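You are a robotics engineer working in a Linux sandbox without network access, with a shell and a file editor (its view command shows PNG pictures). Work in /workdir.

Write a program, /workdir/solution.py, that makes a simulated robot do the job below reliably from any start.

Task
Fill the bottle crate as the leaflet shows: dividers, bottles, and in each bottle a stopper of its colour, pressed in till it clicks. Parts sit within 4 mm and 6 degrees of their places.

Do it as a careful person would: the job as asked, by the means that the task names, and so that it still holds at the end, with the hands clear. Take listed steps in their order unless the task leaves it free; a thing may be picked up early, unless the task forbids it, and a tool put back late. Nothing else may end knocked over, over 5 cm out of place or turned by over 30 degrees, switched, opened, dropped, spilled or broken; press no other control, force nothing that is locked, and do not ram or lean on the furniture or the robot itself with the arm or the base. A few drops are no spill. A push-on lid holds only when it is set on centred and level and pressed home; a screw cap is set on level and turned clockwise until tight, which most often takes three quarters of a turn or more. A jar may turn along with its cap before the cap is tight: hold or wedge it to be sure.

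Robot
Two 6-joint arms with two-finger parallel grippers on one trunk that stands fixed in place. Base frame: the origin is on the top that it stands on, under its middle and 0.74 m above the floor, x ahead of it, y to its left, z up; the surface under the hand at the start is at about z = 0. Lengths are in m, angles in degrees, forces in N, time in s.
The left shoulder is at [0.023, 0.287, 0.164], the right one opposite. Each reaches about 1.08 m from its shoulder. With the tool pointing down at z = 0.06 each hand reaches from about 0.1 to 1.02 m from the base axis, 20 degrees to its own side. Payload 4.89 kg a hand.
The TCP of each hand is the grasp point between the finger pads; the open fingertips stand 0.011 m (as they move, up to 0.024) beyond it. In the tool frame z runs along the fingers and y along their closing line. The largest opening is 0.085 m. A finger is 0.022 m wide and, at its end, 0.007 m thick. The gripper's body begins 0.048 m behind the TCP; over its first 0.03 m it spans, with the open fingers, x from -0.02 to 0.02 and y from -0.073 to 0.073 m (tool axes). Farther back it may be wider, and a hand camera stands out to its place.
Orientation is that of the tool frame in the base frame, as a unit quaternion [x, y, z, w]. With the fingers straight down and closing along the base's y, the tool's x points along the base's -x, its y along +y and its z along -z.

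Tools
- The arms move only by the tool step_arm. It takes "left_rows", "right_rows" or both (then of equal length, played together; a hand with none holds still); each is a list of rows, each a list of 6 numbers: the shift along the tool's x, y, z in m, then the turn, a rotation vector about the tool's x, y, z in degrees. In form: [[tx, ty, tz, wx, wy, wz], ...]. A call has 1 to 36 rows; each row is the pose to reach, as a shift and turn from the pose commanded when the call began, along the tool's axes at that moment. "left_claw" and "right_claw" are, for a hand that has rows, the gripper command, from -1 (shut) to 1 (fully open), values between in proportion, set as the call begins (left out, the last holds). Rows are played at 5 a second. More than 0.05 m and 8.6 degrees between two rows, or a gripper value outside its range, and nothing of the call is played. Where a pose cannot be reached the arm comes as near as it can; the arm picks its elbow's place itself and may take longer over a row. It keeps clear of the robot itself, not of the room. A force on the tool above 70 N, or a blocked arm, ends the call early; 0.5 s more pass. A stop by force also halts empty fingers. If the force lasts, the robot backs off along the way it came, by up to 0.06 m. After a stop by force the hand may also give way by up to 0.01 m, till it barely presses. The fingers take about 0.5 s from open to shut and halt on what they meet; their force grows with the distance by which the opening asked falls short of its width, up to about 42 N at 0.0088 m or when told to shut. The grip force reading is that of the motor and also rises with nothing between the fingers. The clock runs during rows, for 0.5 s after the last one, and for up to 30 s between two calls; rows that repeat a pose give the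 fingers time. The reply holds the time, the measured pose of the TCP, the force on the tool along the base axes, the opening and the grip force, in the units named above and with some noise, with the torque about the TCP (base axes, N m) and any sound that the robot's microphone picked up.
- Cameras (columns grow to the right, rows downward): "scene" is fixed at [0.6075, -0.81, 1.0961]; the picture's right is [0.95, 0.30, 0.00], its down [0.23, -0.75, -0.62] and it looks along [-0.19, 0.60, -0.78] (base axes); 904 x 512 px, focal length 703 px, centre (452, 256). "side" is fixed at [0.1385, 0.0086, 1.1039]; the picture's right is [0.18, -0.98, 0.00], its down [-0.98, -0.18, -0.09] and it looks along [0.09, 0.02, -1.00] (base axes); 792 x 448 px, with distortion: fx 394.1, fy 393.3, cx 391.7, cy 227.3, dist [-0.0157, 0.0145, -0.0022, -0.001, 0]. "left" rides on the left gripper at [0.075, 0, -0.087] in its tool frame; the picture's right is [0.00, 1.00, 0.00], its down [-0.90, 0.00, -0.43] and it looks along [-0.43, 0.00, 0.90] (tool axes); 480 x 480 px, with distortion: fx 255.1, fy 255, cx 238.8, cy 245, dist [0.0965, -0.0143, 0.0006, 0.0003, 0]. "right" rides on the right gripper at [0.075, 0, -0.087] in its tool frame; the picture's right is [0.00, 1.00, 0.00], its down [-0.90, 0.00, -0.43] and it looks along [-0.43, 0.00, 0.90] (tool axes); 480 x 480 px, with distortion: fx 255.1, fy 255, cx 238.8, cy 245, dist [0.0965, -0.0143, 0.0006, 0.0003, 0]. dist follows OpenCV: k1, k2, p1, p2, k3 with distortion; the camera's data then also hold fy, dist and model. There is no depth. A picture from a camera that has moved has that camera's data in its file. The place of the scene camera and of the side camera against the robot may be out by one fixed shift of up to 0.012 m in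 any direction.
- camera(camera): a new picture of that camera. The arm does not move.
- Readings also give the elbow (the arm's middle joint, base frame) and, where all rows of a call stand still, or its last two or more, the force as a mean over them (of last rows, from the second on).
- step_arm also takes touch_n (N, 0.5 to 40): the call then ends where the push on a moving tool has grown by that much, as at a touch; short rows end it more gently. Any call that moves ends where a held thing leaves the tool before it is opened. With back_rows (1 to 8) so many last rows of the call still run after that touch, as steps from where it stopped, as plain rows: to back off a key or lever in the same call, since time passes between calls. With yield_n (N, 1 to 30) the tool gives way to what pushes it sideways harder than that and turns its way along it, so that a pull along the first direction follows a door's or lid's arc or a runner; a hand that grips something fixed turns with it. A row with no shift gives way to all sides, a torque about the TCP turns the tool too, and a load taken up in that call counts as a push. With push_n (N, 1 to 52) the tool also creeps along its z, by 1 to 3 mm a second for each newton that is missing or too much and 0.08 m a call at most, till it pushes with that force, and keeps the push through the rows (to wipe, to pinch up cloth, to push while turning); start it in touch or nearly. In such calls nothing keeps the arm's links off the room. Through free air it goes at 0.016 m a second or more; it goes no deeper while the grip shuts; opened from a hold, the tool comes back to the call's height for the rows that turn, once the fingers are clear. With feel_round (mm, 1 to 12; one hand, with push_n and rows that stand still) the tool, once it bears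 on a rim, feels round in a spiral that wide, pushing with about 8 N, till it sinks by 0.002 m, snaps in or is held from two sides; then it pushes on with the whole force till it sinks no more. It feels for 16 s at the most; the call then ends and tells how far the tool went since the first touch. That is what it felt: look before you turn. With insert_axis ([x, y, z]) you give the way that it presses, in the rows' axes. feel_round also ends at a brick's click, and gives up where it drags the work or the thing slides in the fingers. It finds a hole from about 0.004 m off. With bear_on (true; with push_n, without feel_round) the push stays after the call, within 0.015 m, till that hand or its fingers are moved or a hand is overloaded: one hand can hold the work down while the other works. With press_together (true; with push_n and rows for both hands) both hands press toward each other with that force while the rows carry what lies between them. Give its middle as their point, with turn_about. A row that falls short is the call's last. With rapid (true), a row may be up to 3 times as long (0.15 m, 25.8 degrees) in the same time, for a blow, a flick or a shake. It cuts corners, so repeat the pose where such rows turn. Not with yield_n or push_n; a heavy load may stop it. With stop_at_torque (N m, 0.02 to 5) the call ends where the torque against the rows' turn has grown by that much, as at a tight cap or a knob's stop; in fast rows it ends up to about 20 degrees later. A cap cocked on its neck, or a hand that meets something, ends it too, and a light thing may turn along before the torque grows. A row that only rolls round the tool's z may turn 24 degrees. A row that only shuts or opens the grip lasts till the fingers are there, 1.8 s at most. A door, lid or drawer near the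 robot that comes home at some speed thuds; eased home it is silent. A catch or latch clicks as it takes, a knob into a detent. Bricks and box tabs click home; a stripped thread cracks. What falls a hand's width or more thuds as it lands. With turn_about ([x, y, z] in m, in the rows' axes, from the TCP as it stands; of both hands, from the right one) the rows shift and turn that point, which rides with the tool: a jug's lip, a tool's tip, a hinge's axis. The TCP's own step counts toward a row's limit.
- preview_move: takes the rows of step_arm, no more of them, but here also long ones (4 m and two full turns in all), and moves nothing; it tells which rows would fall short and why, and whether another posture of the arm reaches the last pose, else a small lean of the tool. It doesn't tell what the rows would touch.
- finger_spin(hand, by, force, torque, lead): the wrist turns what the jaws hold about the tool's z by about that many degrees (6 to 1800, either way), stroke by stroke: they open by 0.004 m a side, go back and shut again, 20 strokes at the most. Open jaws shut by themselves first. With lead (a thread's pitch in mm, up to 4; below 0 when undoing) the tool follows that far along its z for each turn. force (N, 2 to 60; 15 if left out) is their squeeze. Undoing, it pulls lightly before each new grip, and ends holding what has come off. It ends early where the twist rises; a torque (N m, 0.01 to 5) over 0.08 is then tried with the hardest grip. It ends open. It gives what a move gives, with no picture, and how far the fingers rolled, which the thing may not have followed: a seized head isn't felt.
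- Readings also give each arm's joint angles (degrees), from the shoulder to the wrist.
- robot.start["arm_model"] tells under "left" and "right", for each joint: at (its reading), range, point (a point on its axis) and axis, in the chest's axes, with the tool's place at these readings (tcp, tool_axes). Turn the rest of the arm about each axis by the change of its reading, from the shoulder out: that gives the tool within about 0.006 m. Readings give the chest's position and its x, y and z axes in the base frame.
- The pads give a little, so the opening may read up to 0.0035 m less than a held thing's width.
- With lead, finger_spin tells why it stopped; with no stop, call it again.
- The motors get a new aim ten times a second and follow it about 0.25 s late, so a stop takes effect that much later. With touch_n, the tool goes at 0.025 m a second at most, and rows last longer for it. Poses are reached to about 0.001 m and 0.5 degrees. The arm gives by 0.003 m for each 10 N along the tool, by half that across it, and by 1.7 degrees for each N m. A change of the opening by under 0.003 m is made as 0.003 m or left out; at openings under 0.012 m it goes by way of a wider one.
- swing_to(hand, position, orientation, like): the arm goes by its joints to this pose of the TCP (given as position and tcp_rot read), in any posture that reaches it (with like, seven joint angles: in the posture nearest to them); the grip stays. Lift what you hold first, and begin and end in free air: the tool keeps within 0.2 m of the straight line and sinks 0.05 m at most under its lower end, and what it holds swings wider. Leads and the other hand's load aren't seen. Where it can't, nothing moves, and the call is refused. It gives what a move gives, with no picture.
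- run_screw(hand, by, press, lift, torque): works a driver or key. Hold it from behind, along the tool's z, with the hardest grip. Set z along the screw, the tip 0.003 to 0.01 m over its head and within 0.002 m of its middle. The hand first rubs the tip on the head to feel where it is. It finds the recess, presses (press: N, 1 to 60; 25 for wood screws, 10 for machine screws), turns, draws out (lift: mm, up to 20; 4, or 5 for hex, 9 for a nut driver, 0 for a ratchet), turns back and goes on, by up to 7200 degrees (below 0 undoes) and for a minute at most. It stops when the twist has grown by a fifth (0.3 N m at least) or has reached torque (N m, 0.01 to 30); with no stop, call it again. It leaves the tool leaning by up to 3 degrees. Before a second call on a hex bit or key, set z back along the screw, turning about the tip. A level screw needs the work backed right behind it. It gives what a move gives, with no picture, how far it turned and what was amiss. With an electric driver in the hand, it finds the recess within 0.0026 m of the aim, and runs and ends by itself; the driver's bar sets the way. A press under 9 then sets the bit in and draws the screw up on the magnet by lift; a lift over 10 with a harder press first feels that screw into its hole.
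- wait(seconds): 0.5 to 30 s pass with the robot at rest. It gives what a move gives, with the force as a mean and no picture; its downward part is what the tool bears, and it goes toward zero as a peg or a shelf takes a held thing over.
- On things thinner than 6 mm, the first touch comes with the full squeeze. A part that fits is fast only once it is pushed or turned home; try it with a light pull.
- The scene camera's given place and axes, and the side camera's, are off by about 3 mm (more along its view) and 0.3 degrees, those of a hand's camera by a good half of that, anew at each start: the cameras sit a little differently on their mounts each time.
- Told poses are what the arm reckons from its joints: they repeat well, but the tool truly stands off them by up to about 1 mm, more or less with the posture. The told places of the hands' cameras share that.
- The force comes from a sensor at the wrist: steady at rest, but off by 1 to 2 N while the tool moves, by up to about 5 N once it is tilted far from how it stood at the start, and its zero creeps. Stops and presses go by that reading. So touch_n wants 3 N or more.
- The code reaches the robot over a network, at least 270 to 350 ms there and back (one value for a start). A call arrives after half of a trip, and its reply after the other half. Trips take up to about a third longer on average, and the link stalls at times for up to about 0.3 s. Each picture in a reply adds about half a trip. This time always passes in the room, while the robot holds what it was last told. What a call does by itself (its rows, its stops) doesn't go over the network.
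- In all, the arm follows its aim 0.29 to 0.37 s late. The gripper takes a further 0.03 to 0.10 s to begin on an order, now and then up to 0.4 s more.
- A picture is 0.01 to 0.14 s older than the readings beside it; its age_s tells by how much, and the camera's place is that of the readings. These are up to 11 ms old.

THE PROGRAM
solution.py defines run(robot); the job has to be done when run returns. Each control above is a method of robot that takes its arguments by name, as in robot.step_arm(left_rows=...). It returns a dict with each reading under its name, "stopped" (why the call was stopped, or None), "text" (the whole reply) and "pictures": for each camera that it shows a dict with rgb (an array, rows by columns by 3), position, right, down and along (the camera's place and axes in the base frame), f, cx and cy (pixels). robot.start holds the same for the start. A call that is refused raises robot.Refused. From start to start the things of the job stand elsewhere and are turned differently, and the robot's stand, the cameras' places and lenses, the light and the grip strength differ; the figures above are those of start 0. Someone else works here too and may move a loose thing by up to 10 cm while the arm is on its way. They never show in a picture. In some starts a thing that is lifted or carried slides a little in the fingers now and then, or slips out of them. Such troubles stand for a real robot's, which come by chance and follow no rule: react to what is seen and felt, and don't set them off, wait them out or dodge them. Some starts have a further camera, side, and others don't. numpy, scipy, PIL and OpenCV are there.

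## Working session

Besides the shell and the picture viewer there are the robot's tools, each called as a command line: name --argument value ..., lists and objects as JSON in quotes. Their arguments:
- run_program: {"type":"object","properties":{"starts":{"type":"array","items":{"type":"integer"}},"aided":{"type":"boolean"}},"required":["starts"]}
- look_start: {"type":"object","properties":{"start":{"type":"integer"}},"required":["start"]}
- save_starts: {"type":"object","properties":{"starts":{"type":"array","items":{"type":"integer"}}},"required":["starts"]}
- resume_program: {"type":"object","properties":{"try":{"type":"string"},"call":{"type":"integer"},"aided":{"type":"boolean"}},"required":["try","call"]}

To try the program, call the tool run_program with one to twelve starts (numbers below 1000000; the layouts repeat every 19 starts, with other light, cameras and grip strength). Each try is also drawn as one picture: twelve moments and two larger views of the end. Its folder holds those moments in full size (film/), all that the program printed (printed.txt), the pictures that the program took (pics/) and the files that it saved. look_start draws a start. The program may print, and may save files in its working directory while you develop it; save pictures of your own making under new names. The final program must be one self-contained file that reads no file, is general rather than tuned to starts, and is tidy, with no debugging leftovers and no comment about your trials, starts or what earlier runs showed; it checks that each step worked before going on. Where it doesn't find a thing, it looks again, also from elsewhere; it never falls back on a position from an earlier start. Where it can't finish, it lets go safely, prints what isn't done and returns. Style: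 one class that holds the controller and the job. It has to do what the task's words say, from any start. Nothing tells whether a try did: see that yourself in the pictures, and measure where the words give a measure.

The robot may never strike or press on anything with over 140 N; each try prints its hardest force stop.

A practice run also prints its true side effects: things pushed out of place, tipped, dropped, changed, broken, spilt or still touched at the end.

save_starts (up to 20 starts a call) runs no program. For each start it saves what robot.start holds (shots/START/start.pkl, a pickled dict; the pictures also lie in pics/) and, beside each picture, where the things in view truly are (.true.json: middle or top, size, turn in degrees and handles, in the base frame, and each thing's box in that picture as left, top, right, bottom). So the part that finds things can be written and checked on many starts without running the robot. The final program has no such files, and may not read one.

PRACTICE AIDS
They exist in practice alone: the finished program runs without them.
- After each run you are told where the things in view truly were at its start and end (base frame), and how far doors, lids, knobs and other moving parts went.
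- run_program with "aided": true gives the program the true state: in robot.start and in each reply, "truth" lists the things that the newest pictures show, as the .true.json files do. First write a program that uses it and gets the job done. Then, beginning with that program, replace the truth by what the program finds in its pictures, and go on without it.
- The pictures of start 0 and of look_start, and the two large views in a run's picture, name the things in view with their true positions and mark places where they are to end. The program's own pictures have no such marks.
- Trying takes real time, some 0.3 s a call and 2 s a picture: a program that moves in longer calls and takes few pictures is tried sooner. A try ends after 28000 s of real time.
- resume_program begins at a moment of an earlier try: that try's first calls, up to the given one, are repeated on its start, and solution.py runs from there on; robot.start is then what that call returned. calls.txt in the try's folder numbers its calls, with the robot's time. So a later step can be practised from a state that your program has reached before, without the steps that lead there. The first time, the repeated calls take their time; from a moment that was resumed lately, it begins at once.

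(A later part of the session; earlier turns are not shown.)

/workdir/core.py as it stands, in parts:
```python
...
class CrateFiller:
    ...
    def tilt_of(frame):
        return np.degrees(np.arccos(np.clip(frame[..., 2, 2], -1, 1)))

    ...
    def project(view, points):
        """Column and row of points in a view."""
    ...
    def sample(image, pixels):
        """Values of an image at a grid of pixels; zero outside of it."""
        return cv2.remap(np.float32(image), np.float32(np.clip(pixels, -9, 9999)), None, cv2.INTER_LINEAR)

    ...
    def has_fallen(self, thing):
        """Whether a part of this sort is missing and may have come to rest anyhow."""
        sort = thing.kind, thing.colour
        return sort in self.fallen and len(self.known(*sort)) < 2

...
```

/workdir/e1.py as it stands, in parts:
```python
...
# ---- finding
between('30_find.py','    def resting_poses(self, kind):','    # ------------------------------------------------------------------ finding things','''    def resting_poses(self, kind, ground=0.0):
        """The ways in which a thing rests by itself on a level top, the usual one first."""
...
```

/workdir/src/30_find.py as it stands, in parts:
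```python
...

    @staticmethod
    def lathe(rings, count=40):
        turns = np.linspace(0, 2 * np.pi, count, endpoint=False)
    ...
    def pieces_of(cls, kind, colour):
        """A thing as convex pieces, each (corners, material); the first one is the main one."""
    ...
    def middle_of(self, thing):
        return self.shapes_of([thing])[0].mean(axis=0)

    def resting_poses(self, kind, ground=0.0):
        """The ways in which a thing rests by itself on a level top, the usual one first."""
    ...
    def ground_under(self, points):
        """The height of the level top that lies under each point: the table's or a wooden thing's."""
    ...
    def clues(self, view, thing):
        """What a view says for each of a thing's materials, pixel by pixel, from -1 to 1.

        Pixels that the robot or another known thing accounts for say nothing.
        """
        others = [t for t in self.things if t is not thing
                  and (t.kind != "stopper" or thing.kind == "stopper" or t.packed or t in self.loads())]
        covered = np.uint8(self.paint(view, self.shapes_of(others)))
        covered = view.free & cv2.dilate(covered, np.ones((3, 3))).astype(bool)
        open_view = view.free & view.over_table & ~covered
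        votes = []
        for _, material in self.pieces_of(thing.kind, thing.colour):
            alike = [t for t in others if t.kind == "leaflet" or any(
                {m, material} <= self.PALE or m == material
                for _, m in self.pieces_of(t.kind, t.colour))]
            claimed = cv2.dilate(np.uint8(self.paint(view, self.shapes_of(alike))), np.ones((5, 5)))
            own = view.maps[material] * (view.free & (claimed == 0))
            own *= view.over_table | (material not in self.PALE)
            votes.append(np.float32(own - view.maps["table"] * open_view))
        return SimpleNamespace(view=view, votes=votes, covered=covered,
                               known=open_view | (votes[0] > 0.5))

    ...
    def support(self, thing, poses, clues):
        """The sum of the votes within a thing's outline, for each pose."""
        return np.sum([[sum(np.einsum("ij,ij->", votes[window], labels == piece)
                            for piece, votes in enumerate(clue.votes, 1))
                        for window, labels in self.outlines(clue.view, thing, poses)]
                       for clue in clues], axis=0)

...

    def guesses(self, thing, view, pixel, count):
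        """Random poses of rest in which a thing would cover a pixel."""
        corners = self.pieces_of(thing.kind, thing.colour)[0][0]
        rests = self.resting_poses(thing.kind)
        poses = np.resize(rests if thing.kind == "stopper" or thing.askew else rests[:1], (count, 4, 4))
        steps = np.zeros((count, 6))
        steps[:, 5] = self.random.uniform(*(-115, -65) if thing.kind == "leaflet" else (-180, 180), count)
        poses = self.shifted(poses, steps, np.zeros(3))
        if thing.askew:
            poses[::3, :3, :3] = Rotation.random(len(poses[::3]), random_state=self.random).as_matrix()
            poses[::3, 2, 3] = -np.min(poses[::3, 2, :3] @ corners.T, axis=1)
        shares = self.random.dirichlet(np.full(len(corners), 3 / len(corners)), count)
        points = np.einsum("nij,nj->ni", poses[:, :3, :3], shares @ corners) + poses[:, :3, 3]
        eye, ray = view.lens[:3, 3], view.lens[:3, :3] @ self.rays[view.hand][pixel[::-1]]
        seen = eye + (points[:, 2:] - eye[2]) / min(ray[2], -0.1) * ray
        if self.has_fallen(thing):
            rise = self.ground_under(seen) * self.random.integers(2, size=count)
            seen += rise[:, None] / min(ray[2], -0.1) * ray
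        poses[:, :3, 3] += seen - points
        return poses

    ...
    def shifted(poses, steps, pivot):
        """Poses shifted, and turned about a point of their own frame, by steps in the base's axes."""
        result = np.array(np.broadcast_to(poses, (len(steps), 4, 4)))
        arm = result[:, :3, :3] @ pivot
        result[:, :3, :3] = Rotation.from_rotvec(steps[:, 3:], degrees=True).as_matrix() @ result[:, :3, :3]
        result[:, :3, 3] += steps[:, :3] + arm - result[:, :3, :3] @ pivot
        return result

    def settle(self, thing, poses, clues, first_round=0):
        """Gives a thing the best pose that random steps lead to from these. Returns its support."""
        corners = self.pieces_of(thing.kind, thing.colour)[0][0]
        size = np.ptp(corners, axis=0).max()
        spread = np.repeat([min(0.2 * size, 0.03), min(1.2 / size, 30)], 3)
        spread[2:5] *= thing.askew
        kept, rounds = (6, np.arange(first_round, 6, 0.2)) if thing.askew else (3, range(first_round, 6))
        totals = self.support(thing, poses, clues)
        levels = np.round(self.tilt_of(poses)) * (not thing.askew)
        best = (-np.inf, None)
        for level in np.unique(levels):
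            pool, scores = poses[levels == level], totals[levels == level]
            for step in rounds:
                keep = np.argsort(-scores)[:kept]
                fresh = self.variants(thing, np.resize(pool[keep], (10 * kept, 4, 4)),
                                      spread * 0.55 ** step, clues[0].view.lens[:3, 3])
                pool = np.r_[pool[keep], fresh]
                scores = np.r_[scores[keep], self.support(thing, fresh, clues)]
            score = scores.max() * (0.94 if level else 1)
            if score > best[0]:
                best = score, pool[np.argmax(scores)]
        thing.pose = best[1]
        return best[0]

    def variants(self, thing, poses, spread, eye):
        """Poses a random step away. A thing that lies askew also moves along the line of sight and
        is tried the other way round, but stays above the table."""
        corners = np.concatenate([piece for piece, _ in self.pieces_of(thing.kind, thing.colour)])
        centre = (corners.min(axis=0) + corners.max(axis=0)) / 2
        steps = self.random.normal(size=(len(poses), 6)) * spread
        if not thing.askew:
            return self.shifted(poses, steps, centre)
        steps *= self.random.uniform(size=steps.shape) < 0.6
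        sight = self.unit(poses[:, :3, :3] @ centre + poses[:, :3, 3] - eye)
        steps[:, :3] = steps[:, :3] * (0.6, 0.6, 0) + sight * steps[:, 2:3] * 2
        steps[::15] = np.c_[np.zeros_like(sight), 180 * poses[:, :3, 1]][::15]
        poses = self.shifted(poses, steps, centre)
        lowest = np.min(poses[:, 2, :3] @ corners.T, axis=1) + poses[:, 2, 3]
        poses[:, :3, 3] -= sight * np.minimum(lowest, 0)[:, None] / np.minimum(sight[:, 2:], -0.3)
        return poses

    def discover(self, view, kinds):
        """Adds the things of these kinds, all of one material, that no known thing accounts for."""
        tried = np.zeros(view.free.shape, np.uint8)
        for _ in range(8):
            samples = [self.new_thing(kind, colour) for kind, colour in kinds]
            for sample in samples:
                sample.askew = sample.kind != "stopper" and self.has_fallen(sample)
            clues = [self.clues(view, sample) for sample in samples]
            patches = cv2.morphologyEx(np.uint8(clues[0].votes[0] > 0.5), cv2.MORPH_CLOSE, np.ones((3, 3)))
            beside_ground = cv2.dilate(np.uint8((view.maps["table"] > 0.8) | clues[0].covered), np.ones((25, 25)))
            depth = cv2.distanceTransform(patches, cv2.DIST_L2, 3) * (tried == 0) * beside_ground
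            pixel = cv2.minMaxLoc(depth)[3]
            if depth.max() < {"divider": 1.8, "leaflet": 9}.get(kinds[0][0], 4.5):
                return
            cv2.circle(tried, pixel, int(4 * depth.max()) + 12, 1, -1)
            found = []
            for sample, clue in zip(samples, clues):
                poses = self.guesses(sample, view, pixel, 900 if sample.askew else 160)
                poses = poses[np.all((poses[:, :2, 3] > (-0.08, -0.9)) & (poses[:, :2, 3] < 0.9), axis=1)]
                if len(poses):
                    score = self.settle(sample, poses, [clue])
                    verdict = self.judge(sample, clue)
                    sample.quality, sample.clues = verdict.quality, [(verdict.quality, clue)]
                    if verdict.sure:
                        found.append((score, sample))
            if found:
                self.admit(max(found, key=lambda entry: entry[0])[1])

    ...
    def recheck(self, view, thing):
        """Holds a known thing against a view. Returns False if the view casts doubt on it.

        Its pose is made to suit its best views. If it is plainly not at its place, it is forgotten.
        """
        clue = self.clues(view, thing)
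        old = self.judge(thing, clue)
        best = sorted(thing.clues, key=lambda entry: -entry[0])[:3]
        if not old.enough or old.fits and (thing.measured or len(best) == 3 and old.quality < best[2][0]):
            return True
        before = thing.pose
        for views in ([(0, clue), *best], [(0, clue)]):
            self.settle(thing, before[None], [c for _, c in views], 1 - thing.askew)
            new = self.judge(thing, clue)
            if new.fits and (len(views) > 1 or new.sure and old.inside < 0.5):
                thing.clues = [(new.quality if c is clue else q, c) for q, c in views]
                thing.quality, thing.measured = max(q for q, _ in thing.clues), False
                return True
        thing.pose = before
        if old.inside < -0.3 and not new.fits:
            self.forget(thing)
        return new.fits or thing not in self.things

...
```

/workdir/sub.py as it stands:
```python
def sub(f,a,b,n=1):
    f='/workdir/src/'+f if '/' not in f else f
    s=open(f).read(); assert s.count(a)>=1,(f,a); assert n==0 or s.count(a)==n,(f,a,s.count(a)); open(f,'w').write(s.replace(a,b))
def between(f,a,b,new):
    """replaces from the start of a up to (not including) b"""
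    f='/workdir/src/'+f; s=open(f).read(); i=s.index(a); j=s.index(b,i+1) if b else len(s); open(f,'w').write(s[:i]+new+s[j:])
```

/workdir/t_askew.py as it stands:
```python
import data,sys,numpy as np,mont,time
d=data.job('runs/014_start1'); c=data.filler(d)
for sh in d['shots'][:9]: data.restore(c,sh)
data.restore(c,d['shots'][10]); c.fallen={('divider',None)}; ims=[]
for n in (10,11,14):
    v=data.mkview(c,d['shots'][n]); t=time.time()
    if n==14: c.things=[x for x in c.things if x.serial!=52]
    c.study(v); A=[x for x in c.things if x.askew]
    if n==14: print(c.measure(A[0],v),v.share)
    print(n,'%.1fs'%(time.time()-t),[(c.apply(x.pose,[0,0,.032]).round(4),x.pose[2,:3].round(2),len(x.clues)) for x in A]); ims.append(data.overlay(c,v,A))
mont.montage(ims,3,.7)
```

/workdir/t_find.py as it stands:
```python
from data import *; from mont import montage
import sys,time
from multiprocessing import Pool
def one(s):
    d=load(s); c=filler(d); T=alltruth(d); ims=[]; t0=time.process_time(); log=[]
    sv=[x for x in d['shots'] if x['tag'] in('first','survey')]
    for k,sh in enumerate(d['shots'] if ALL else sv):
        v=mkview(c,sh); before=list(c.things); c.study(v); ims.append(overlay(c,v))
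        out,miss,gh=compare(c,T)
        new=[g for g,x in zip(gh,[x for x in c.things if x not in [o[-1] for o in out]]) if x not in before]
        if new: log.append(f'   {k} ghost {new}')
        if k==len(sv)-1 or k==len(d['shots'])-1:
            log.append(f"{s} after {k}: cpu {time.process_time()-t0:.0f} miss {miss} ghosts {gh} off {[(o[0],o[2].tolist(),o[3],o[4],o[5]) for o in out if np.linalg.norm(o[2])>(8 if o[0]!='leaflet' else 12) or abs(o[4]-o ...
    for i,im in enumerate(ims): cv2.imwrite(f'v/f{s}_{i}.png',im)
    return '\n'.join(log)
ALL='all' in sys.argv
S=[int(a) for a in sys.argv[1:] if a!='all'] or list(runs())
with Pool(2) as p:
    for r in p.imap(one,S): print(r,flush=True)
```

View /workdir/v/m.png

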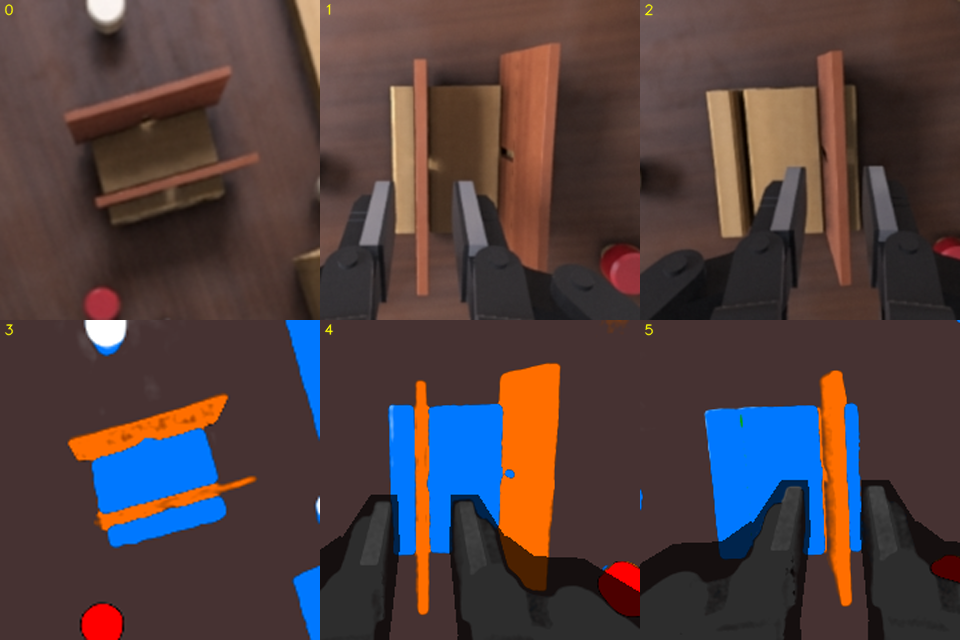

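```bash
cd /workdir && export OMP_NUM_THREADS=1; cat > e3.py <<'E'
from sub import *
sub('30_find.py','''        Pixels that the robot or another known thing accounts for say nothing.
''','''        Pixels that the robot or another known thing accounts for say nothing. For a thing that lies
        askew they say a little against it, as it may just as well be in front.
''')
sub('30_find.py','''            votes.append(np.float32(own - view.maps["table"] * open_view))
        return SimpleNamespace(view=view, votes=votes, covered=covered,
                               known=open_view | (votes[0] > 0.5))''','''            against = view.maps["table"] * open_view + 0.25 * thing.askew * covered * (1 - view.maps[material])
            votes.append(np.float32(own - against))
        return SimpleNamespace(view=view, votes=votes, covered=covered,
                               known=open_view | (np.abs(votes[0]) > 0.5 - 0.3 * thing.askew))''')
between('30_find.py','    def guesses(self','    @staticmethod\n    def shifted','''    def guesses(self, thing, view, pixel):
        """For each way in which a thing may rest, random poses in which it would cover a pixel."""
        corners = self.pieces_of(thing.kind, thing.colour)[0][0]
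        eye, ray = view.lens[:3, 3], view.lens[:3, :3] @ self.rays[view.hand][pixel[::-1]]
        rests = self.resting_poses(thing.kind)[:None if thing.kind == "stopper" or thing.askew else 1]
        count = 300 if thing.askew else 160 // len(rests)
        for index, rest in enumerate(rests + rests * thing.askew):
            steps = np.zeros((count, 6))
            steps[:, 5] = self.random.uniform(*(-115, -65) if thing.kind == "leaflet" else (-180, 180), count)
            poses = self.shifted(rest, steps, np.zeros(3))
            if index >= len(rests):
                poses = self.shifted(poses, self.random.normal(size=steps.shape) * (0, 0, 0, 25, 25, 0), np.zeros(3))
                poses[:, 2, 3] = -np.min(poses[:, 2, :3] @ corners.T, axis=1)
            shares = self.random.dirichlet(np.full(len(corners), 3 / len(corners)), count)
            points = np.einsum("nij,nj->ni", poses[:, :3, :3], shares @ corners) + poses[:, :3, 3]
            seen = eye + (points[:, 2:] - eye[2]) / min(ray[2], -0.1) * ray
            if self.has_fallen(thing):
                rise = self.ground_under(seen) * self.random.integers(2, size=count)
                seen += rise[:, None] / min(ray[2], -0.1) * ray
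            poses[:, :3, 3] += seen - points
            poses = poses[np.all((poses[:, :2, 3] > (-0.08, -0.9)) & (poses[:, :2, 3] < 0.9), axis=1)]
            if len(poses):
                yield poses

''')
between('30_find.py','    def settle(self','    def variants','''    def settle(self, thing, groups, clues, first_round=0):
        """Gives a thing the best pose that random steps lead to from any group of poses.

        Returns its support. The usual, upright way to rest wins a close call.
        """
        size = np.ptp(self.pieces_of(thing.kind, thing.colour)[0][0], axis=0).max()
        spread = np.repeat([min(0.2 * size, 0.03), min(1.2 / size, 30)], 3)
        spread[2:5] *= thing.askew
        kept, rounds = (4, np.arange(first_round, 6, 0.25)) if thing.askew else (3, range(first_round, 6))
        best = -np.inf
        for pool in groups:
            scores = self.support(thing, pool, clues)
            for step in rounds:
                keep = np.argsort(-scores)[:kept]
                fresh = self.variants(thing, np.resize(pool[keep], (10 * kept, 4, 4)),
                                      spread * 0.55 ** step, clues[0].view.lens[:3, 3])
                pool = np.r_[pool[keep], fresh]
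                scores = np.r_[scores[keep], self.support(thing, fresh, clues)]
            score = scores.max() * (1 if thing.askew or self.tilt_of(pool[0]) < 1 else 0.94)
            if score > best:
                best, thing.pose = score, pool[np.argmax(scores)]
        return best

''')
between('30_find.py','                poses = self.guesses(sample','                    verdict =','''                score = self.settle(sample, self.guesses(sample, view, pixel), [clue])
                if sample.pose is not None:
''')
sub('30_find.py','''            self.settle(thing, before[None], [c for _, c in views], 1 - thing.askew)
''','''            groups = [before[None]]
            if thing.askew and len(views) > 1:
                pixel = np.clip(self.project(best[0][1].view, self.middle_of(thing)), 0, len(view.free) - 1)
                groups += self.guesses(thing, best[0][1].view, tuple(np.int32(pixel)))
            self.settle(thing, groups, [c for _, c in views], 1 - thing.askew)
''')
E
python3 e3.py; ./mk real drop; python3 t_askew.py; python3 t_find.py 2>&1 | tail -8 | cut -c1-200
```

```text
10 1.1s [(array([ 0.519 , -0.1104,  0.0326]), array([ 0.01, -0.12,  0.99]), 1)]
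11 1.6s [(array([ 0.517 , -0.108 ,  0.0448]), array([-0.02, -0.13,  0.99]), 2)]
True 0.8945522150364873
14 2.3s [(array([ 0.5174, -0.1081,  0.0442]), array([-0.  , -0.16,  0.99]), 3)]
7 after 7: cpu 8 miss [] ghosts [] off [('stopper', [3.6, -16.2, 0.0], 60.8, 90, 0)]
   3 ghost [('stopper', 'cream', [0.25, -0.15], 0)]
8 after 7: cpu 7 miss [] ghosts [] off []
9 after 7: cpu 7 miss [] ghosts [] off []
13 after 7: cpu 7 miss [] ghosts [] off [('stopper', [1.5, 1.0, 2.0], -38.1, 0, 62)]
14 after 7: cpu 8 miss [('green stopper', [0.722, -0.227])] ghosts [] off []
17 after 7: cpu 6 miss [] ghosts [] off []
18 after 7: cpu 6 miss [] ghosts [] off []
```

run_program --starts '[6,7,8,9]' --aided true

```text
start 6: the program ran to its end; ended at 1905 s after 873 calls; force stops 0; side effects: none; picture: runs/015_start6/film.png
truly, at the start (base frame, m): slotted divider middle [0.469, -0.242, 0.044], turned -1.0 degrees; slotted divider middle [0.468, -0.298, 0.044], turned -1.0 degrees; cream liqueur bottle middle [0.451, 0.023, 0.075], turned 23.0 degrees; cream liqueur bottle middle [0.364, 0.107, 0.075], turned 115.0 degrees; red liqueur bottle middle [0.257, 0.2, 0.075], turned -90.0 degrees; red liqueur bottle middle [0.425, 0.304, 0.075], turned 136.0 degrees; green liqueur bottle middle [0.218, 0.279, 0.075], turned 162.0 degrees; green liqueur bottle middle [0.155, -0.034, 0.075], turned 8.0 degrees; cream stopper middle [0.218, -0.504, 0.015], turned 51.0 degrees; cream stopper middle [0.46, -0.051, 0.015], turned -83.0 degrees; red stopper middle [0.399, -0.396, 0.015], turned -75.0 degrees; red stopper middle [0.111, -0.278, 0.015], turned 30.0 degrees; green stopper middle [0.084, -0.182, 0.015], turned -126.0 degrees; green stopper middle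 [0.364, -0.325, 0.015], turned -129.0 degrees; divider rack middle [0.468, -0.27, 0.013], turned -1.0 degrees; leaflet middle [0.608, 0.127, 0.133], turned -88.0 degrees
truly, at the end (base frame, m): slotted divider middle [0.141, 0.121, 0.032], turned 45.0 degrees; slotted divider middle [0.311, -0.032, 0.04], turned 179.0 degrees; cream liqueur bottle middle [0.342, -0.002, 0.083], turned 25.0 degrees; cream liqueur bottle middle [0.281, -0.003, 0.083], turned 115.0 degrees; red liqueur bottle middle [0.279, -0.064, 0.083], turned -106.0 degrees; red liqueur bottle middle [0.339, -0.064, 0.083], turned 90.0 degrees; green liqueur bottle middle [0.278, -0.126, 0.083], turned 152.0 degrees; green liqueur bottle middle [0.341, -0.126, 0.083], turned 21.0 degrees; cream stopper middle [0.342, -0.002, 0.159], turned -9.0 degrees; cream stopper middle [0.281, -0.003, 0.159], turned 31.0 degrees; red stopper middle [0.339, -0.064, 0.159], turned -153.0 degrees; red stopper middle [0.279, -0.064, 0.159], turned 142.0 degrees; green stopper middle [0.341, -0.126, 0.159], turned -97.0 degrees; green stopper middle [0.271, -0.227, 0.015], turned 35.0 degrees; divider rack middle [0.468, -0.269, 0.013], turned -1.0 degrees

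start 7: the program ran to its end; ended at 1804 s after 856 calls; force stops 0; side effects: none; picture: runs/015_start7/film.png
truly, at the start (base frame, m): slotted divider middle [0.487, -0.328, 0.044], turned -17.0 degrees; slotted divider middle [0.47, -0.382, 0.044], turned -17.0 degrees; cream liqueur bottle middle [0.378, 0.211, 0.075], turned -17.0 degrees; cream liqueur bottle middle [0.098, 0.083, 0.075], turned 113.0 degrees; red liqueur bottle middle [0.185, 0.053, 0.075], turned -30.0 degrees; red liqueur bottle middle [0.412, 0.052, 0.075], turned -105.0 degrees; green liqueur bottle middle [0.495, 0.024, 0.075], turned -174.0 degrees; green liqueur bottle middle [0.263, 0.26, 0.075], turned 98.0 degrees; cream stopper middle [0.459, -0.457, 0.015], turned -138.0 degrees; cream stopper middle [0.485, -0.201, 0.015], turned 116.0 degrees; red stopper middle [0.336, -0.25, 0.015], turned 125.0 degrees; red stopper middle [0.447, -0.257, 0.015], turned 34.0 degrees; green stopper middle [0.155, -0.138, 0.015], turned -14.0 degrees; green stopper middle [0.265, -0.256, 0.015], turned 58.0 degrees; leaflet middle [0.661, 0.035, 0.133], turned -94.0 degrees; divider rack middle [0.478, -0.355, 0.013], turned -17.0 degrees
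truly, at the end (base frame, m): slotted divider middle [0.362, -0.08, 0.04], turned 180.0 degrees; slotted divider middle [0.479, -0.28, 0.003], turned -16.0 degrees; cream liqueur bottle middle [0.394, -0.05, 0.083], turned -35.0 degrees; cream liqueur bottle middle [0.33, -0.048, 0.083], turned 91.0 degrees; red liqueur bottle middle [0.332, -0.109, 0.083], turned -111.0 degrees; red liqueur bottle middle [0.393, -0.111, 0.083], turned -85.0 degrees; green liqueur bottle middle [0.393, -0.173, 0.083], turned 178.0 degrees; green liqueur bottle middle [0.33, -0.172, 0.083], turned 121.0 degrees; cream stopper middle [0.33, -0.048, 0.159], turned -168.0 degrees; cream stopper middle [0.394, -0.05, 0.159], turned -20.0 degrees; red stopper middle [0.393, -0.111, 0.159], turned 82.0 degrees; green stopper middle [0.33, -0.172, 0.159], turned -5.0 degrees; green stopper middle [0.393, -0.173, 0.159], turned 87.0 degrees; bottle crate middle [0.362, -0.11, 0.035], turned -90.0 degrees

start 8: the program ran to its end; ended at 1963 s after 988 calls; force stops 0; side effects: none; picture: runs/015_start8/film.png
truly, at the start (base frame, m): slotted divider middle [0.498, -0.195, 0.044], turned -2.0 degrees; slotted divider middle [0.496, -0.251, 0.044], turned -2.0 degrees; cream liqueur bottle middle [0.225, 0.37, 0.075], turned -14.0 degrees; cream liqueur bottle middle [0.288, 0.224, 0.075], turned -92.0 degrees; red liqueur bottle middle [0.521, 0.171, 0.075], turned 83.0 degrees; red liqueur bottle middle [0.501, -0.101, 0.075], turned -32.0 degrees; green liqueur bottle middle [0.213, 0.149, 0.075], turned -115.0 degrees; green liqueur bottle middle [0.424, 0.494, 0.075], turned -165.0 degrees; cream stopper middle [0.226, -0.397, 0.015], turned 91.0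 degrees; cream stopper middle [0.138, -0.233, 0.015], turned 110.0 degrees; red stopper middle [0.534, -0.32, 0.015], turned -111.0 degrees; red stopper middle [0.191, -0.091, 0.015], turned 67.0 degrees; green stopper middle [0.048, -0.192, 0.015], turned -46.0 degrees; green stopper middle [0.25, -0.143, 0.015], turned 24.0 degrees; leaflet middle [0.661, 0.143, 0.133], turned -90.0 degrees; bottle crate middle [0.36, -0.01, 0.035], turned -90.0 degrees
truly, at the end (base frame, m): slotted divider middle [0.381, -0.54, 0.063], turned 45.0 degrees; slotted divider middle [0.359, 0.021, 0.04], turned 0.0 degrees; cream liqueur bottle middle [0.327, 0.051, 0.083], turned -30.0 degrees; cream liqueur bottle middle [0.39, 0.053, 0.083], turned -113.0 degrees; red liqueur bottle middle [0.389, -0.011, 0.083], turned 82.0 degrees; red liqueur bottle middle [0.328, -0.01, 0.083], turned -49.0 degrees; green liqueur bottle middle [0.391, -0.072, 0.083], turned -121.0 degrees; green liqueur bottle middle [0.329, -0.074, 0.083], turned 111.0 degrees; cream stopper middle [0.327, 0.051, 0.159], turned 119.0 degrees; cream stopper middle [0.39, 0.053, 0.159], turned -148.0 degrees; red stopper middle [0.328, -0.01, 0.159], turned -130.0 degrees; red stopper middle [0.389, -0.011, 0.159], turned 91.0 degrees; green stopper middle [0.391, -0.072, 0.159], turned 2.0 degrees; green stopper middle [0.329, -0.074, 0.159], turned 51.0 degrees; bottle crate middle [0.359, -0.01, 0.035], turned -90.0 degrees

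start 9: the simulator could not run this start; take another
```

```bash
cd /workdir && cat > story <<'E'
#!/bin/bash
# ./story RUNDIR [regex on STEP] : short account of troubled steps
awk -v pat="$2" '/^STEP/{buf=$2" "$3": "; t=0; on=($0~pat)} 
/^DROP/{buf=buf" DROP"$3$4$5; t=1} /^Trying/{s=$0; sub(/Trying again: (the )?/,"",s); if(s!~/slipped/||!d) buf=buf" !"s; t=1} /^  pick/{buf=buf" P"substr($2,1,1) ($3==k?"":substr($3,1,1)) $7} /^  put_down/{buf=buf" put"} /^  insert/{buf=buf" ins"} /^  press/{buf=buf" press"}
/^RESULT/{if(t&&on) print buf" => "$NF; t=0} /^STEP/{} /^END|^CRASH|^Not done/{print}' $1/log.txt | sed -e 's/ out of the fingers//g' -e 's/ where it should be//g' -e 's/above its seat/above/g' -e 's/ on their way to the [a-z]*//g' | cut -c1-${3:-420}
E
chmod +x story; for s in 6 7 8; do echo "== $s"; ./story runs/015_start$s; done; ls runs/015_start9 | head
```

```text
== 6
divider None:  Prd15 ins DROP[0.47,-0.243,0.1] !divider slipped. Prd15 ins => True
divider None:  Prd18 ins DROP[0.376,-0.149,0.1] !divider slipped. Pld15 ins !divider stopped 62 mm above. ins !divider stopped 62 mm above. ins !divider stopped 27 mm above. put Prd15 ins !divider stopped 26 mm above. ins !divider stopped 25 mm above. ins !divider stopped 62 mm above. put Pld15 ins !divider stopped 29 mm above. ins !divider stopped 30 mm above. ins !divider stopped 62 mm above. put Prd15 ins !divider
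bottle cream:  Prb0 ins DROP[0.365,0.107,0.02] !bottle slipped. Prb0 ins => True
bottle red:  Prb0 ins DROP[0.259,0.202,0.029] !bottle slipped. Plb0 ins => True
bottle red:  Plb1 ins DROP[0.264,0.198,0.18] !bottle slipped. Plb1 ins => True
bottle green:  Prb0 ins DROP[0.238,0.137,0.162] !bottle slipped. Plb2 ins => True
stopper cream:  Pls0 ins DROP[0.462,-0.055,0.199] !stopper slipped. Pls15 !stopper does not show. Pls15 Pls28 !no stopper can be reached. Prs45 put Prs45 ins press => True
stopper cream:  Prb0 !bottle does not show. Prb0 !bottle does not show. Prs45 Prb0 !bottle does not show. Prb0 !bottle does not show. Prs45 Prb0 !bottle does not show. Prb0 !bottle does not show. Prs45 put Pls45 ins press => True
stopper green:  Pls0 ins DROP[0.302,-0.175,0.182] !stopper slipped. !no stopper can be reached. !no stopper can be reached. !no stopper can be reached. !no stopper can be reached. !no stopper can be reached. !no stopper can be reached. Pls0 !no stopper can be reached. !no stopper can be reached. !no stopper can be reached. !no stopper can be reached. !no stopper can be reached. !no stopper can be reached. => False
END t 1904.4 cpu 326
== 7
divider None:  Prd15 ins DROP[0.469,-0.324,0.1] !divider slipped. Prd15 ins => True
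divider None:  Prd29 !no divider can be reached. !no divider can be reached. !no divider can be reached. !no divider can be reached. !no divider can be reached. !no divider can be reached. !no divider can be reached. !no divider can be reached. !no divider can be reached. !no divider can be reached. !no divider can be reached. !no divider can be reached. !no divider can be reached. => False
bottle cream:  Prb0 ins DROP[0.103,0.095,0.127] !bottle slipped. !no bottle can be reached. Prb1 ins !bottle slipped. Prb0 ins => True
bottle red:  Prb0 ins DROP[0.191,0.062,0.074] !bottle slipped. Prb1 ins => True
bottle green:  Prb0 ins DROP[0.282,0.236,0.18] !bottle slipped. Prb15 put Plb0 ins => True
stopper cream:  Pls0 ins DROP[0.486,-0.201,0.208] !stopper slipped. Prs0 ins !stopper slipped. Pls0 put Pls45 ins press => True
stopper red:  Pls15 ins DROP[0.336,-0.25,0.02] !stopper slipped. Pls15 ins press => True
stopper red:  !no stopper can be reached. !no stopper can be reached. !no stopper can be reached. !no stopper can be reached. !no stopper can be reached. Pls15 put DROP[0.507,-0.082,0.106] !stopper slipped. !no stopper can be reached. !no stopper can be reached. !no stopper can be reached. !no stopper can be reached. !no stopper can be reached. !no stopper can be reached. !no stopper can be reached. => False
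stopper green:  Pls0 ins DROP[0.157,-0.14,0.029] !stopper slipped. Pls0 ins press => True
stopper green:  Pls17 ins DROP[0.159,-0.146,0.081] !stopper slipped. Pls30 put Prs45 ins press => True
END t 1803.1 cpu 393
== 8
divider None:  Prd15 DROP[0.496,-0.253,0.029] !divider slipped. Pld17 ins => True
divider None:  Pld15 ins DROP[0.492,-0.189,0.172] !divider slipped. Prb0 put !no divider can be reached. !no divider can be reached. Prd33 put !divider did not stay as it was set down. Prd15 !divider does not show. Prd15 put !divider did not stay as it was set down. Prd13 put Prd0 put !divider did not stay as it was set down. !no divider can be seen. !no divider can be seen. !no divider can be seen. !no divider can b
bottle cream:  Prb0 !bottle does not show. Prb0 !bottle does not show. Prb0 !bottle does not show. Plb0 !bottle does not show. Plb0 !bottle does not show. Plb0 ins => True
bottle red:  Prb0 ins DROP[0.522,0.171,0.03] !bottle slipped. Prb1 ins => True
bottle red:  Prb0 ins DROP[0.645,-0.442,0.047] !bottle slipped. Plb50 ins => True
END t 1962.9 cpu 433
log.txt
pics
printed.txt
solution.py
```

```bash
cd /workdir && cat > seg <<'E'
#!/bin/bash
# ./seg RUNDIR STEPNO [lines] : perception lines of one step
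awk -v n=$2 '/^STEP/{c++} c==n' runs/$1/log.txt | grep -v "^    #.* [lr] n" | sed -e 's/^ *//' -e 's/#[0-9]* picture/pic/' | tr '\n' '|' | sed -e 's/|pic/\npic/g' -e 's/  */ /g' -e 's/, /,/g' | cut -c1-${4:-260} | head -${3:-30}
E
chmod +x seg; ./seg 015_start6 2 14; echo; ./seg 015_start7 2 10; echo; ./seg 015_start8 2 32
```

```text
STEP divider None [0.031,0.0] cpu 25
pick right divider [0.435,-0.243] lean 18 cost 0.93
pic 17 right|askew divider#288 [0.434,-0.241] 4 err [-0.1,0.7,-4.3] tilt 2.1/0 dyaw 0.1|measure divider#288 True share 0.92 moved [-0.5,1.6,4.2] err [0.1,1.3,0.0] tilt 0.0/0 dyaw 0.2|insert|DROP divider [0.376,-0.149,0.1]|Trying again: the divider slipped out 
pic 18 right|new divider#407 [0.517,-0.125] askew notruth GHOST
pic 19 right|askew divider#407 [0.517,-0.125] 1 notruth
pic 20 left|askew divider#407 [0.522,-0.148] 2 err [-7.4,1.6,11.6] tilt 2.0/180 dyaw -1.1
pic 21 left|askew divider#407 [0.526,-0.146] 3 err [-3.6,2.4,11.3] tilt 1.1/180 dyaw -0.1
pick left divider [0.526,-0.146] lean 15 cost 1.07
pic 22 left|askew divider#407 [0.528,-0.147] 4 err [0.5,0.4,4.1] tilt 4.5/180 dyaw -0.2|measure divider#407 True share 0.86 moved [-0.6,0.3,-2.3] err [-0.5,0.5,1.9] tilt 4.0/180 dyaw -0.3|insert
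pic 23 left|measure crate#8 True share 0.94 moved [2.2,-2.0,0.0] err [0.7,-1.1,0.0] tilt 0.0/0 dyaw 0.0|measure_load divider share 0.47 change [-0.0,0.0,-0.0,-0.0,-0.0,0.0] err [-2.2,-0.2,0.6] tilt 1.1/177 dyaw -0.2|Trying again: the divider stopped 62 mm abov
pic 24 left|measure crate#8 True share 0.93 moved [-6.4,0.9,0.0] err [-1.7,0.8,0.0] tilt 0.0/0 dyaw -0.2|measure_load divider share 0.60 change [3.0,0.3,-1.4,0.1,-2.5,0.0] err [-2.0,0.9,-0.6] tilt 3.2/177 dyaw -0.1|Trying again: the divider stopped 62 mm above
pic 25 left|measure crate#8 True share 0.92 moved [-0.3,-0.8,0.0] err [-1.7,0.8,0.0] tilt 0.0/0 dyaw -0.4|measure_load divider share 0.85 change [0.9,0.1,-0.4,-0.0,-1.2,0.1] err [-2.5,0.4,-1.4] tilt 0.9/179 dyaw 0.1|Trying again: the divider stopped 27 mm abov
pic 26 left|measure_load divider share 0.86 change [0.1,-0.4,-0.0,0.0,-0.4,0.0] err [-1.7,-0.2,-2.2] tilt 0.5/179 dyaw 0.1
pic 27 left|measure divider#407 True share 0.95 moved [-0.6,-0.8,0.0] err [-3.0,-0.7,0.0] tilt 0.0/180 dyaw 0.1

STEP divider None [0.031,0.0] cpu 29
pick right divider [0.471,-0.309] lean 29 cost 6.09
pic 15 right|askew divider#251 [0.471,-0.312] 4 err [-0.1,-1.6,1.0] tilt 91.5/90 dyaw -6.5|measure divider#251 True share 0.77 moved [-3.8,1.3,-1.9] err [-3.8,-0.4,0.0] tilt 90.0/90 dyaw -45.2|Trying again: no divider can be reached.
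pic 16 right|new divider#437 [0.471,-0.313] askew err [-0.1,-2.8,18.0] tilt 85.8/90 dyaw 74.5 
pic 17 right|askew divider#437 [0.47,-0.31] 2 err [-0.2,0.4,7.7] tilt 94.3/90 dyaw -48.8
pic 18 right|askew divider#437 [0.47,-0.31] 3 err [0.0,0.6,4.3] tilt 96.1/90 dyaw -6.6|Trying again: no divider can be reached.
pic 19 right|new divider#532 [0.47,-0.313] askew err [-0.8,-2.3,18.3] tilt 81.7/90 dyaw 57.7 
pic 20 right|askew divider#532 [0.469,-0.31] 2 err [-0.6,0.4,1.9] tilt 86.9/90 dyaw -2.5
pic 21 right|askew divider#532 [0.47,-0.31] 3 err [-0.7,0.4,4.5] tilt 86.8/90 dyaw 37.8|Trying again: no divider can be reached.
pic 22 right|new divider#613 [0.47,-0.31] askew err [-1.0,0.7,12.1] tilt 93.7/90 dyaw -67.0 

STEP divider None [0.031,0.0] cpu 26
pick left divider [0.497,-0.195] lean 15 cost 1.63
pic 15 left|measure divider#113 True share 0.93 moved [0.5,-0.2,0.0] err [-0.3,0.0,-0.0] tilt 0.0/0 dyaw -0.5|insert|DROP divider [0.492,-0.189,0.172]|Trying again: the divider slipped out of the fingers.
pic 16 right|gone cream stopper#389 [0.25,-0.145] notruth|new divider#411 [0.456,-0.19] askew err [2.4,-4.3,12.3] tilt 117.1/120 dyaw 7.6 |new green stopper#432 [0.249,-0.145] err [-1.2,-2.0,-0.0] tilt 0.0/0 
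pic 17 right|askew divider#411 [0.456,-0.184] 2 err [2.0,0.0,3.6] tilt 122.4/120 dyaw 0.5
pic 18 left|askew divider#411 [0.456,-0.184] 3 err [1.9,0.5,2.7] tilt 122.4/120 dyaw 0.3
pick right bottle [0.501,-0.103] lean 0 cost 0.99
pic 19 right|askew divider#411 [0.456,-0.183] 4 err [1.8,0.5,2.1] tilt 122.7/120 dyaw -0.9|measure bottle#33 True share 0.78 moved [0.1,0.1,0.0] err [0.3,-1.4,-0.0] tilt 0.0/0|put_down
pic 20 right|askew divider#411 [0.456,-0.183] 4 err [1.8,0.5,2.1] tilt 122.7/120 dyaw -0.9|measure_load bottle share 0.74 change [0.4,-0.4,-0.4,-0.1,0.2,-0.0] err [-0.4,-0.7,0.1] tilt 0.3/0
pic 21 right|askew divider#411 [0.456,-0.183] 4 err [1.8,0.5,2.1] tilt 122.7/120 dyaw -0.9|measure bottle#33 True share 0.83 moved [-1.3,-0.5,0.0] err [-0.3,-0.5,0.0] tilt 0.0/0|Trying again: no divider can be reached.
pic 22 left|new divider#545 [0.458,-0.187] askew err [1.1,-2.2,4.6] tilt 118.4/120 dyaw -5.0 
pic 23 left|askew divider#545 [0.456,-0.184] 2 err [1.1,0.7,1.6] tilt 121.8/120 dyaw -0.6
pic 24 left|askew divider#545 [0.456,-0.183] 3 err [1.7,0.9,1.7] tilt 122.4/120 dyaw -1.0|Trying again: no divider can be reached.
pic 25 left|new divider#608 [0.457,-0.188] askew err [1.1,-2.2,5.4] tilt 117.6/120 dyaw -3.4 
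pic 26 left|askew divider#608 [0.455,-0.186] 2 err [1.2,-0.2,-1.7] tilt 114.6/120 dyaw -1.1
pic 27 right|askew divider#608 [0.456,-0.185] 3 err [1.4,-0.3,1.1] tilt 119.5/120 dyaw 0.5
pick right divider [0.456,-0.185] lean 33 cost 5.67
pic 28 right|askew divider#608 [0.456,-0.185] 4 err [1.2,-0.3,0.9] tilt 119.4/120 dyaw 0.5|measure divider#608 True share 0.95 moved [-3.4,-1.0,0.1] err [-2.7,-1.5,0.7] tilt 120.3/120 dyaw 2.5|put_down
pic 29 right|measure_load divider share 0.85 change [4.2,-0.6,0.2,0.4,-1.5,1.2] err [0.0,-1.6,-3.7] tilt 88.8/88 dyaw -50.4
pic 30 right|gone divider#608 [0.437,-0.457] notruth|measure divider#608 False share -1.00 moved [0.0,0.0,0.0] notruth|Trying again: the divider did not stay as it was set down.
pic 31 right|new divider#722 [0.396,-0.507] askew err [1.0,2.0,36.3] tilt 55.0/90 dyaw 21.6 
pic 32 right|askew divider#722 [0.388,-0.508] 2 err [0.6,1.3,2.9] tilt 85.1/90 dyaw -3.3
pic 33 right|askew divider#722 [0.387,-0.509] 3 err [0.4,0.1,1.2] tilt 88.6/90 dyaw 14.5
pick right divider [0.387,-0.509] lean 15 cost 4.99
pic 34 right|gone divider#722 [0.387,-0.509] err [0.4,0.1,1.2] tilt 88.6/90 dyaw 14.5|new divider#766 [0.444,-0.542] askew err [10.5,10.5,0.7] tilt 88.9/90 dyaw 2.7 |measure divider#722 False share -1.00 moved [0.0,0.0,0.0] err [0.4,0.1,1.2] tilt 88.6/90 dyaw 
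pic 35 right|askew divider#766 [0.387,-0.508] 2 err [0.3,0.6,0.1] tilt 90.1/90 dyaw 6.7
pic 36 right|askew divider#766 [0.387,-0.508] 3 err [0.4,0.6,0.2] tilt 90.0/90 dyaw 79.8
pick right divider [0.387,-0.508] lean 15 cost 4.96
pic 37 right|askew divider#766 [0.387,-0.509] 4 err [0.5,-0.1,0.1] tilt 90.0/90 dyaw -69.9|measure divider#766 True share 0.86 moved [0.1,-0.5,-0.1] err [0.5,-0.7,0.0] tilt 90.0/90 dyaw -45.5|put_down
pic 38 right|measure_load divider share 0.88 change [2.1,-1.0,-0.2,-0.6,0.3,0.0] err [-0.1,0.3,-0.2] tilt 90.5/91 dyaw -33.7
pic 39 right|measure divider#766 False share 0.45 moved [0.0,0.0,0.0] notruth|Trying again: the divider did not stay as it was set down.
pic 40 right|new divider#913 [0.354,-0.444] askew err [1.1,0.5,9.2] tilt 104.2/90 dyaw -4.1 
```

```bash
cd /workdir && ./seg 015_start6 9 12 300; echo; ./seg 015_start6 10 8 300; echo;  ./seg 015_start6 14 8 200; echo; ./seg 015_start7 12 7 200;  ./seg 015_start7 3 9 200; ./seg 015_start8 3 5 250; tail -3 runs/015_start9/log.txt | cut -c1-200
```

```text
STEP stopper cream [-0.062,0.031] cpu 152
pick left stopper [0.461,-0.051] lean 0 cost 0.23
pic 83 left|askew divider#1305 [0.138,0.121] 3 err [-2.2,-0.4,0.4] tilt 1.2/180 dyaw 0.4|measure stopper#194 True share 0.82 moved [-1.1,-1.9,0.0] err [-0.1,-2.1,-0.0] tilt 0.0/0|insert|DROP stopper [0.462,-0.055,0.199]|Trying again: the stopper slipped out of the fingers.
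pic 84 left|askew divider#1305 [0.138,0.121] 3 err [-2.2,-0.4,0.4] tilt 1.2/180 dyaw 0.4
pic 85 left|askew divider#1305 [0.138,0.121] 3 err [-2.2,-0.4,0.4] tilt 1.2/180 dyaw 0.4
pic 86 right|askew divider#1305 [0.138,0.121] 3 err [-2.2,-0.4,0.4] tilt 1.2/180 dyaw 0.4
pic 87 right|askew divider#1305 [0.138,0.121] 3 err [-2.2,-0.4,0.4] tilt 1.2/180 dyaw 0.4
pic 88 left|askew divider#1305 [0.138,0.121] 3 err [-2.2,-0.4,0.4] tilt 1.2/180 dyaw 0.4
pic 89 left|askew divider#1305 [0.138,0.121] 3 err [-2.2,-0.4,0.4] tilt 1.2/180 dyaw 0.4
pic 90 right|askew divider#1305 [0.138,0.121] 3 err [-2.2,-0.4,0.4] tilt 1.2/180 dyaw 0.4
pic 91 left|askew divider#1305 [0.138,0.121] 3 err [-2.2,-0.4,0.4] tilt 1.2/180 dyaw 0.4
pic 92 left|askew divider#1305 [0.138,0.121] 3 err [-2.2,-0.4,0.4] tilt 1.2/180 dyaw 0.4

STEP stopper cream [-0.062,-0.031] cpu 196
pick right bottle [0.523,-0.05] lean 0 cost 0.85
pic 105 right|askew divider#1305 [0.138,0.121] 3 err [-2.2,-0.4,0.4] tilt 1.2/180 dyaw 0.4|measure bottle#1927 False share 0.39 moved [0.0,0.0,0.0] notruth|Trying again: the bottle does not show where it should be.
pick right bottle [0.523,-0.05] lean 0 cost 0.76
pic 106 right|askew divider#1305 [0.138,0.121] 3 err [-2.2,-0.4,0.4] tilt 1.2/180 dyaw 0.4|new red stopper#2032 [0.558,-0.013] notruth GHOST|measure bottle#1927 False share 0.36 moved [0.0,0.0,0.0] notruth|Trying again: the bottle does not show where it should be.
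pick right stopper [0.499,-0.031] lean 45 cost 4.02
pic 107 right|gone red stopper#2032 [0.558,-0.013] notruth|askew divider#1305 [0.138,0.121] 3 err [-2.2,-0.4,0.4] tilt 1.2/180 dyaw 0.4|new cream bottle#2045 [0.553,-0.059] notruth GHOST|new green stopper#2057 [0.615,-0.037] notruth GHOST|measure stopper#1811 True share 0.74 moved [0.4,0.0,0.0] err 
pick right bottle [0.553,-0.059] lean 0 cost 1.12

STEP stopper green [0.062,-0.031] cpu 288
pick left stopper [0.364,-0.325] lean 0 cost 0.16
pic 128 left|askew divider#1305 [0.143,0.122] 4 err [1.6,0.9,0.1] tilt 179.8/180 dyaw -0.1|measure stopper#90 True share 0.80 moved [0.3,-0.5,0.0] err [1.2,-0.0,0.0] tilt 0.0/0|insert|DROP stopper [0.
pic 129 left|askew divider#1305 [0.143,0.122] 4 err [1.6,0.9,0.1] tilt 179.8/180 dyaw -0.1|new green stopper#2574 [0.264,-0.219] err [1.8,-1.5,-1.5] tilt 62.0/90 |Trying again: no stopper can be reach
pic 130 left|askew divider#1305 [0.143,0.122] 4 err [1.6,0.9,0.1] tilt 179.8/180 dyaw -0.1|new green stopper#2592 [0.262,-0.215] err [1.8,1.5,-0.0] tilt 90.0/90 |Trying again: no stopper can be reache
pic 131 left|askew divider#1305 [0.143,0.122] 4 err [1.6,0.9,0.1] tilt 179.8/180 dyaw -0.1|new green stopper#2612 [0.265,-0.211] err [0.8,2.8,-0.0] tilt 90.0/90 |Trying again: no stopper can be reache
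pic 132 left|askew divider#1305 [0.143,0.122] 4 err [1.6,0.9,0.1] tilt 179.8/180 dyaw -0.1|new green stopper#2627 [0.265,-0.218] err [1.2,-1.8,-1.5] tilt 62.0/90 |Trying again: no stopper can be reach
pic 133 left|askew divider#1305 [0.143,0.122] 4 err [1.6,0.9,0.1] tilt 179.8/180 dyaw -0.1|new cream bottle#2642 [0.611,-0.065] notruth GHOST|new green stopper#2646 [0.262,-0.218] err [0.4,-0.3,-1.5] 

STEP stopper red [0.0,-0.031] cpu 284|Trying again: no stopper can be reached.
pic 124 left|askew divider#2505 [0.471,-0.31] 4 err [1.2,0.8,2.6] tilt 88.6/90 dyaw 50.8|new red stopper#2873 [0.456,-0.246] err [2.6,0.3,-0.0] tilt 90.0/90 |Trying again: no stopper can be reached.
pic 125 left|askew divider#2505 [0.471,-0.31] 4 err [1.2,0.8,2.6] tilt 88.6/90 dyaw 50.8|new red stopper#2913 [0.456,-0.246] err [2.0,0.7,0.0] tilt 90.0/90 |Trying again: no stopper can be reached.
pic 126 left|askew divider#2505 [0.471,-0.31] 4 err [1.3,1.1,2.1] tilt 88.8/90 dyaw 49.3|new red stopper#2942 [0.455,-0.243] err [1.6,2.3,-1.5] tilt 62.0/90 |Trying again: no stopper can be reached.
pic 127 left|askew divider#2505 [0.471,-0.31] 4 err [1.3,1.1,2.1] tilt 88.8/90 dyaw 49.3|new red stopper#2982 [0.456,-0.247] err [2.0,-0.6,-0.0] tilt 90.0/90 |Trying again: no stopper can be reached.
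pic 128 left|gone divider#2505 [0.471,-0.31] err [1.3,1.1,2.1] tilt 88.8/90 dyaw 49.3|gone cream bottle#2760 [0.632,-0.155] notruth|new leaflet#3029 [0.702,0.034] err [-2.0,4.1,-0.5] tilt 0.0/0 |new r
pick left stopper [0.455,-0.247] lean 15 cost 2.71
STEP bottle cream [-0.062,0.031] cpu 120
pick left bottle [0.378,0.21] lean 0 cost 0.43
pic 57 left|measure bottle#20 True share 0.84 moved [0.3,-0.3,0.0] err [0.3,-0.2,0.0] tilt 0.0/0|insert
pic 58 left|measure crate#45 True share 0.96 moved [0.8,0.2,0.0] err [0.7,-0.3,0.0] tilt 0.0/0 dyaw -0.3|measure_load bottle share 0.77 change [0.4,-0.8,-1.8,-0.3,-0.1,0.0] err [0.2,0.5,0.1] tilt 0.3/
pic 59 left|measure bottle#20 True share 0.75 moved [0.9,-0.4,0.0] err [0.8,0.2,-0.0] tilt 0.0/0|RESULT bottle cream [-0.062,0.031] True|
STEP bottle cream [-0.062,0.031] cpu 304
pick right bottle [0.338,-0.303] lean 0 cost 0.47
pic 164 right|askew divider#4294 [0.392,-0.567] 1 err [-11.5,-4.2,-0.5] tilt 90.2/90 dyaw 88.4|measure bottle#1743 False share 0.24 moved [0.0,0.0,0.0] notruth|Trying again: the bottle does not show where it should be.
pick right bottle [0.282,-0.304] lean 0 cost 0.40
pic 165 right|gone cream bottle#1743 [0.338,-0.303] notruth|askew divider#4294 [0.364,-0.524] 2 err [3.9,-7.9,6.2] tilt 78.4/90 dyaw 85.3|measure bottle#4099 False share 0.33 moved [0.0,0.0,0.0] notruth|Trying again: the bottle does not show where it
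Trying again: no green stopper can be seen.
Trying again: no green stopper can be seen.
RESULT stopper green [0.062, -0.031] False
```

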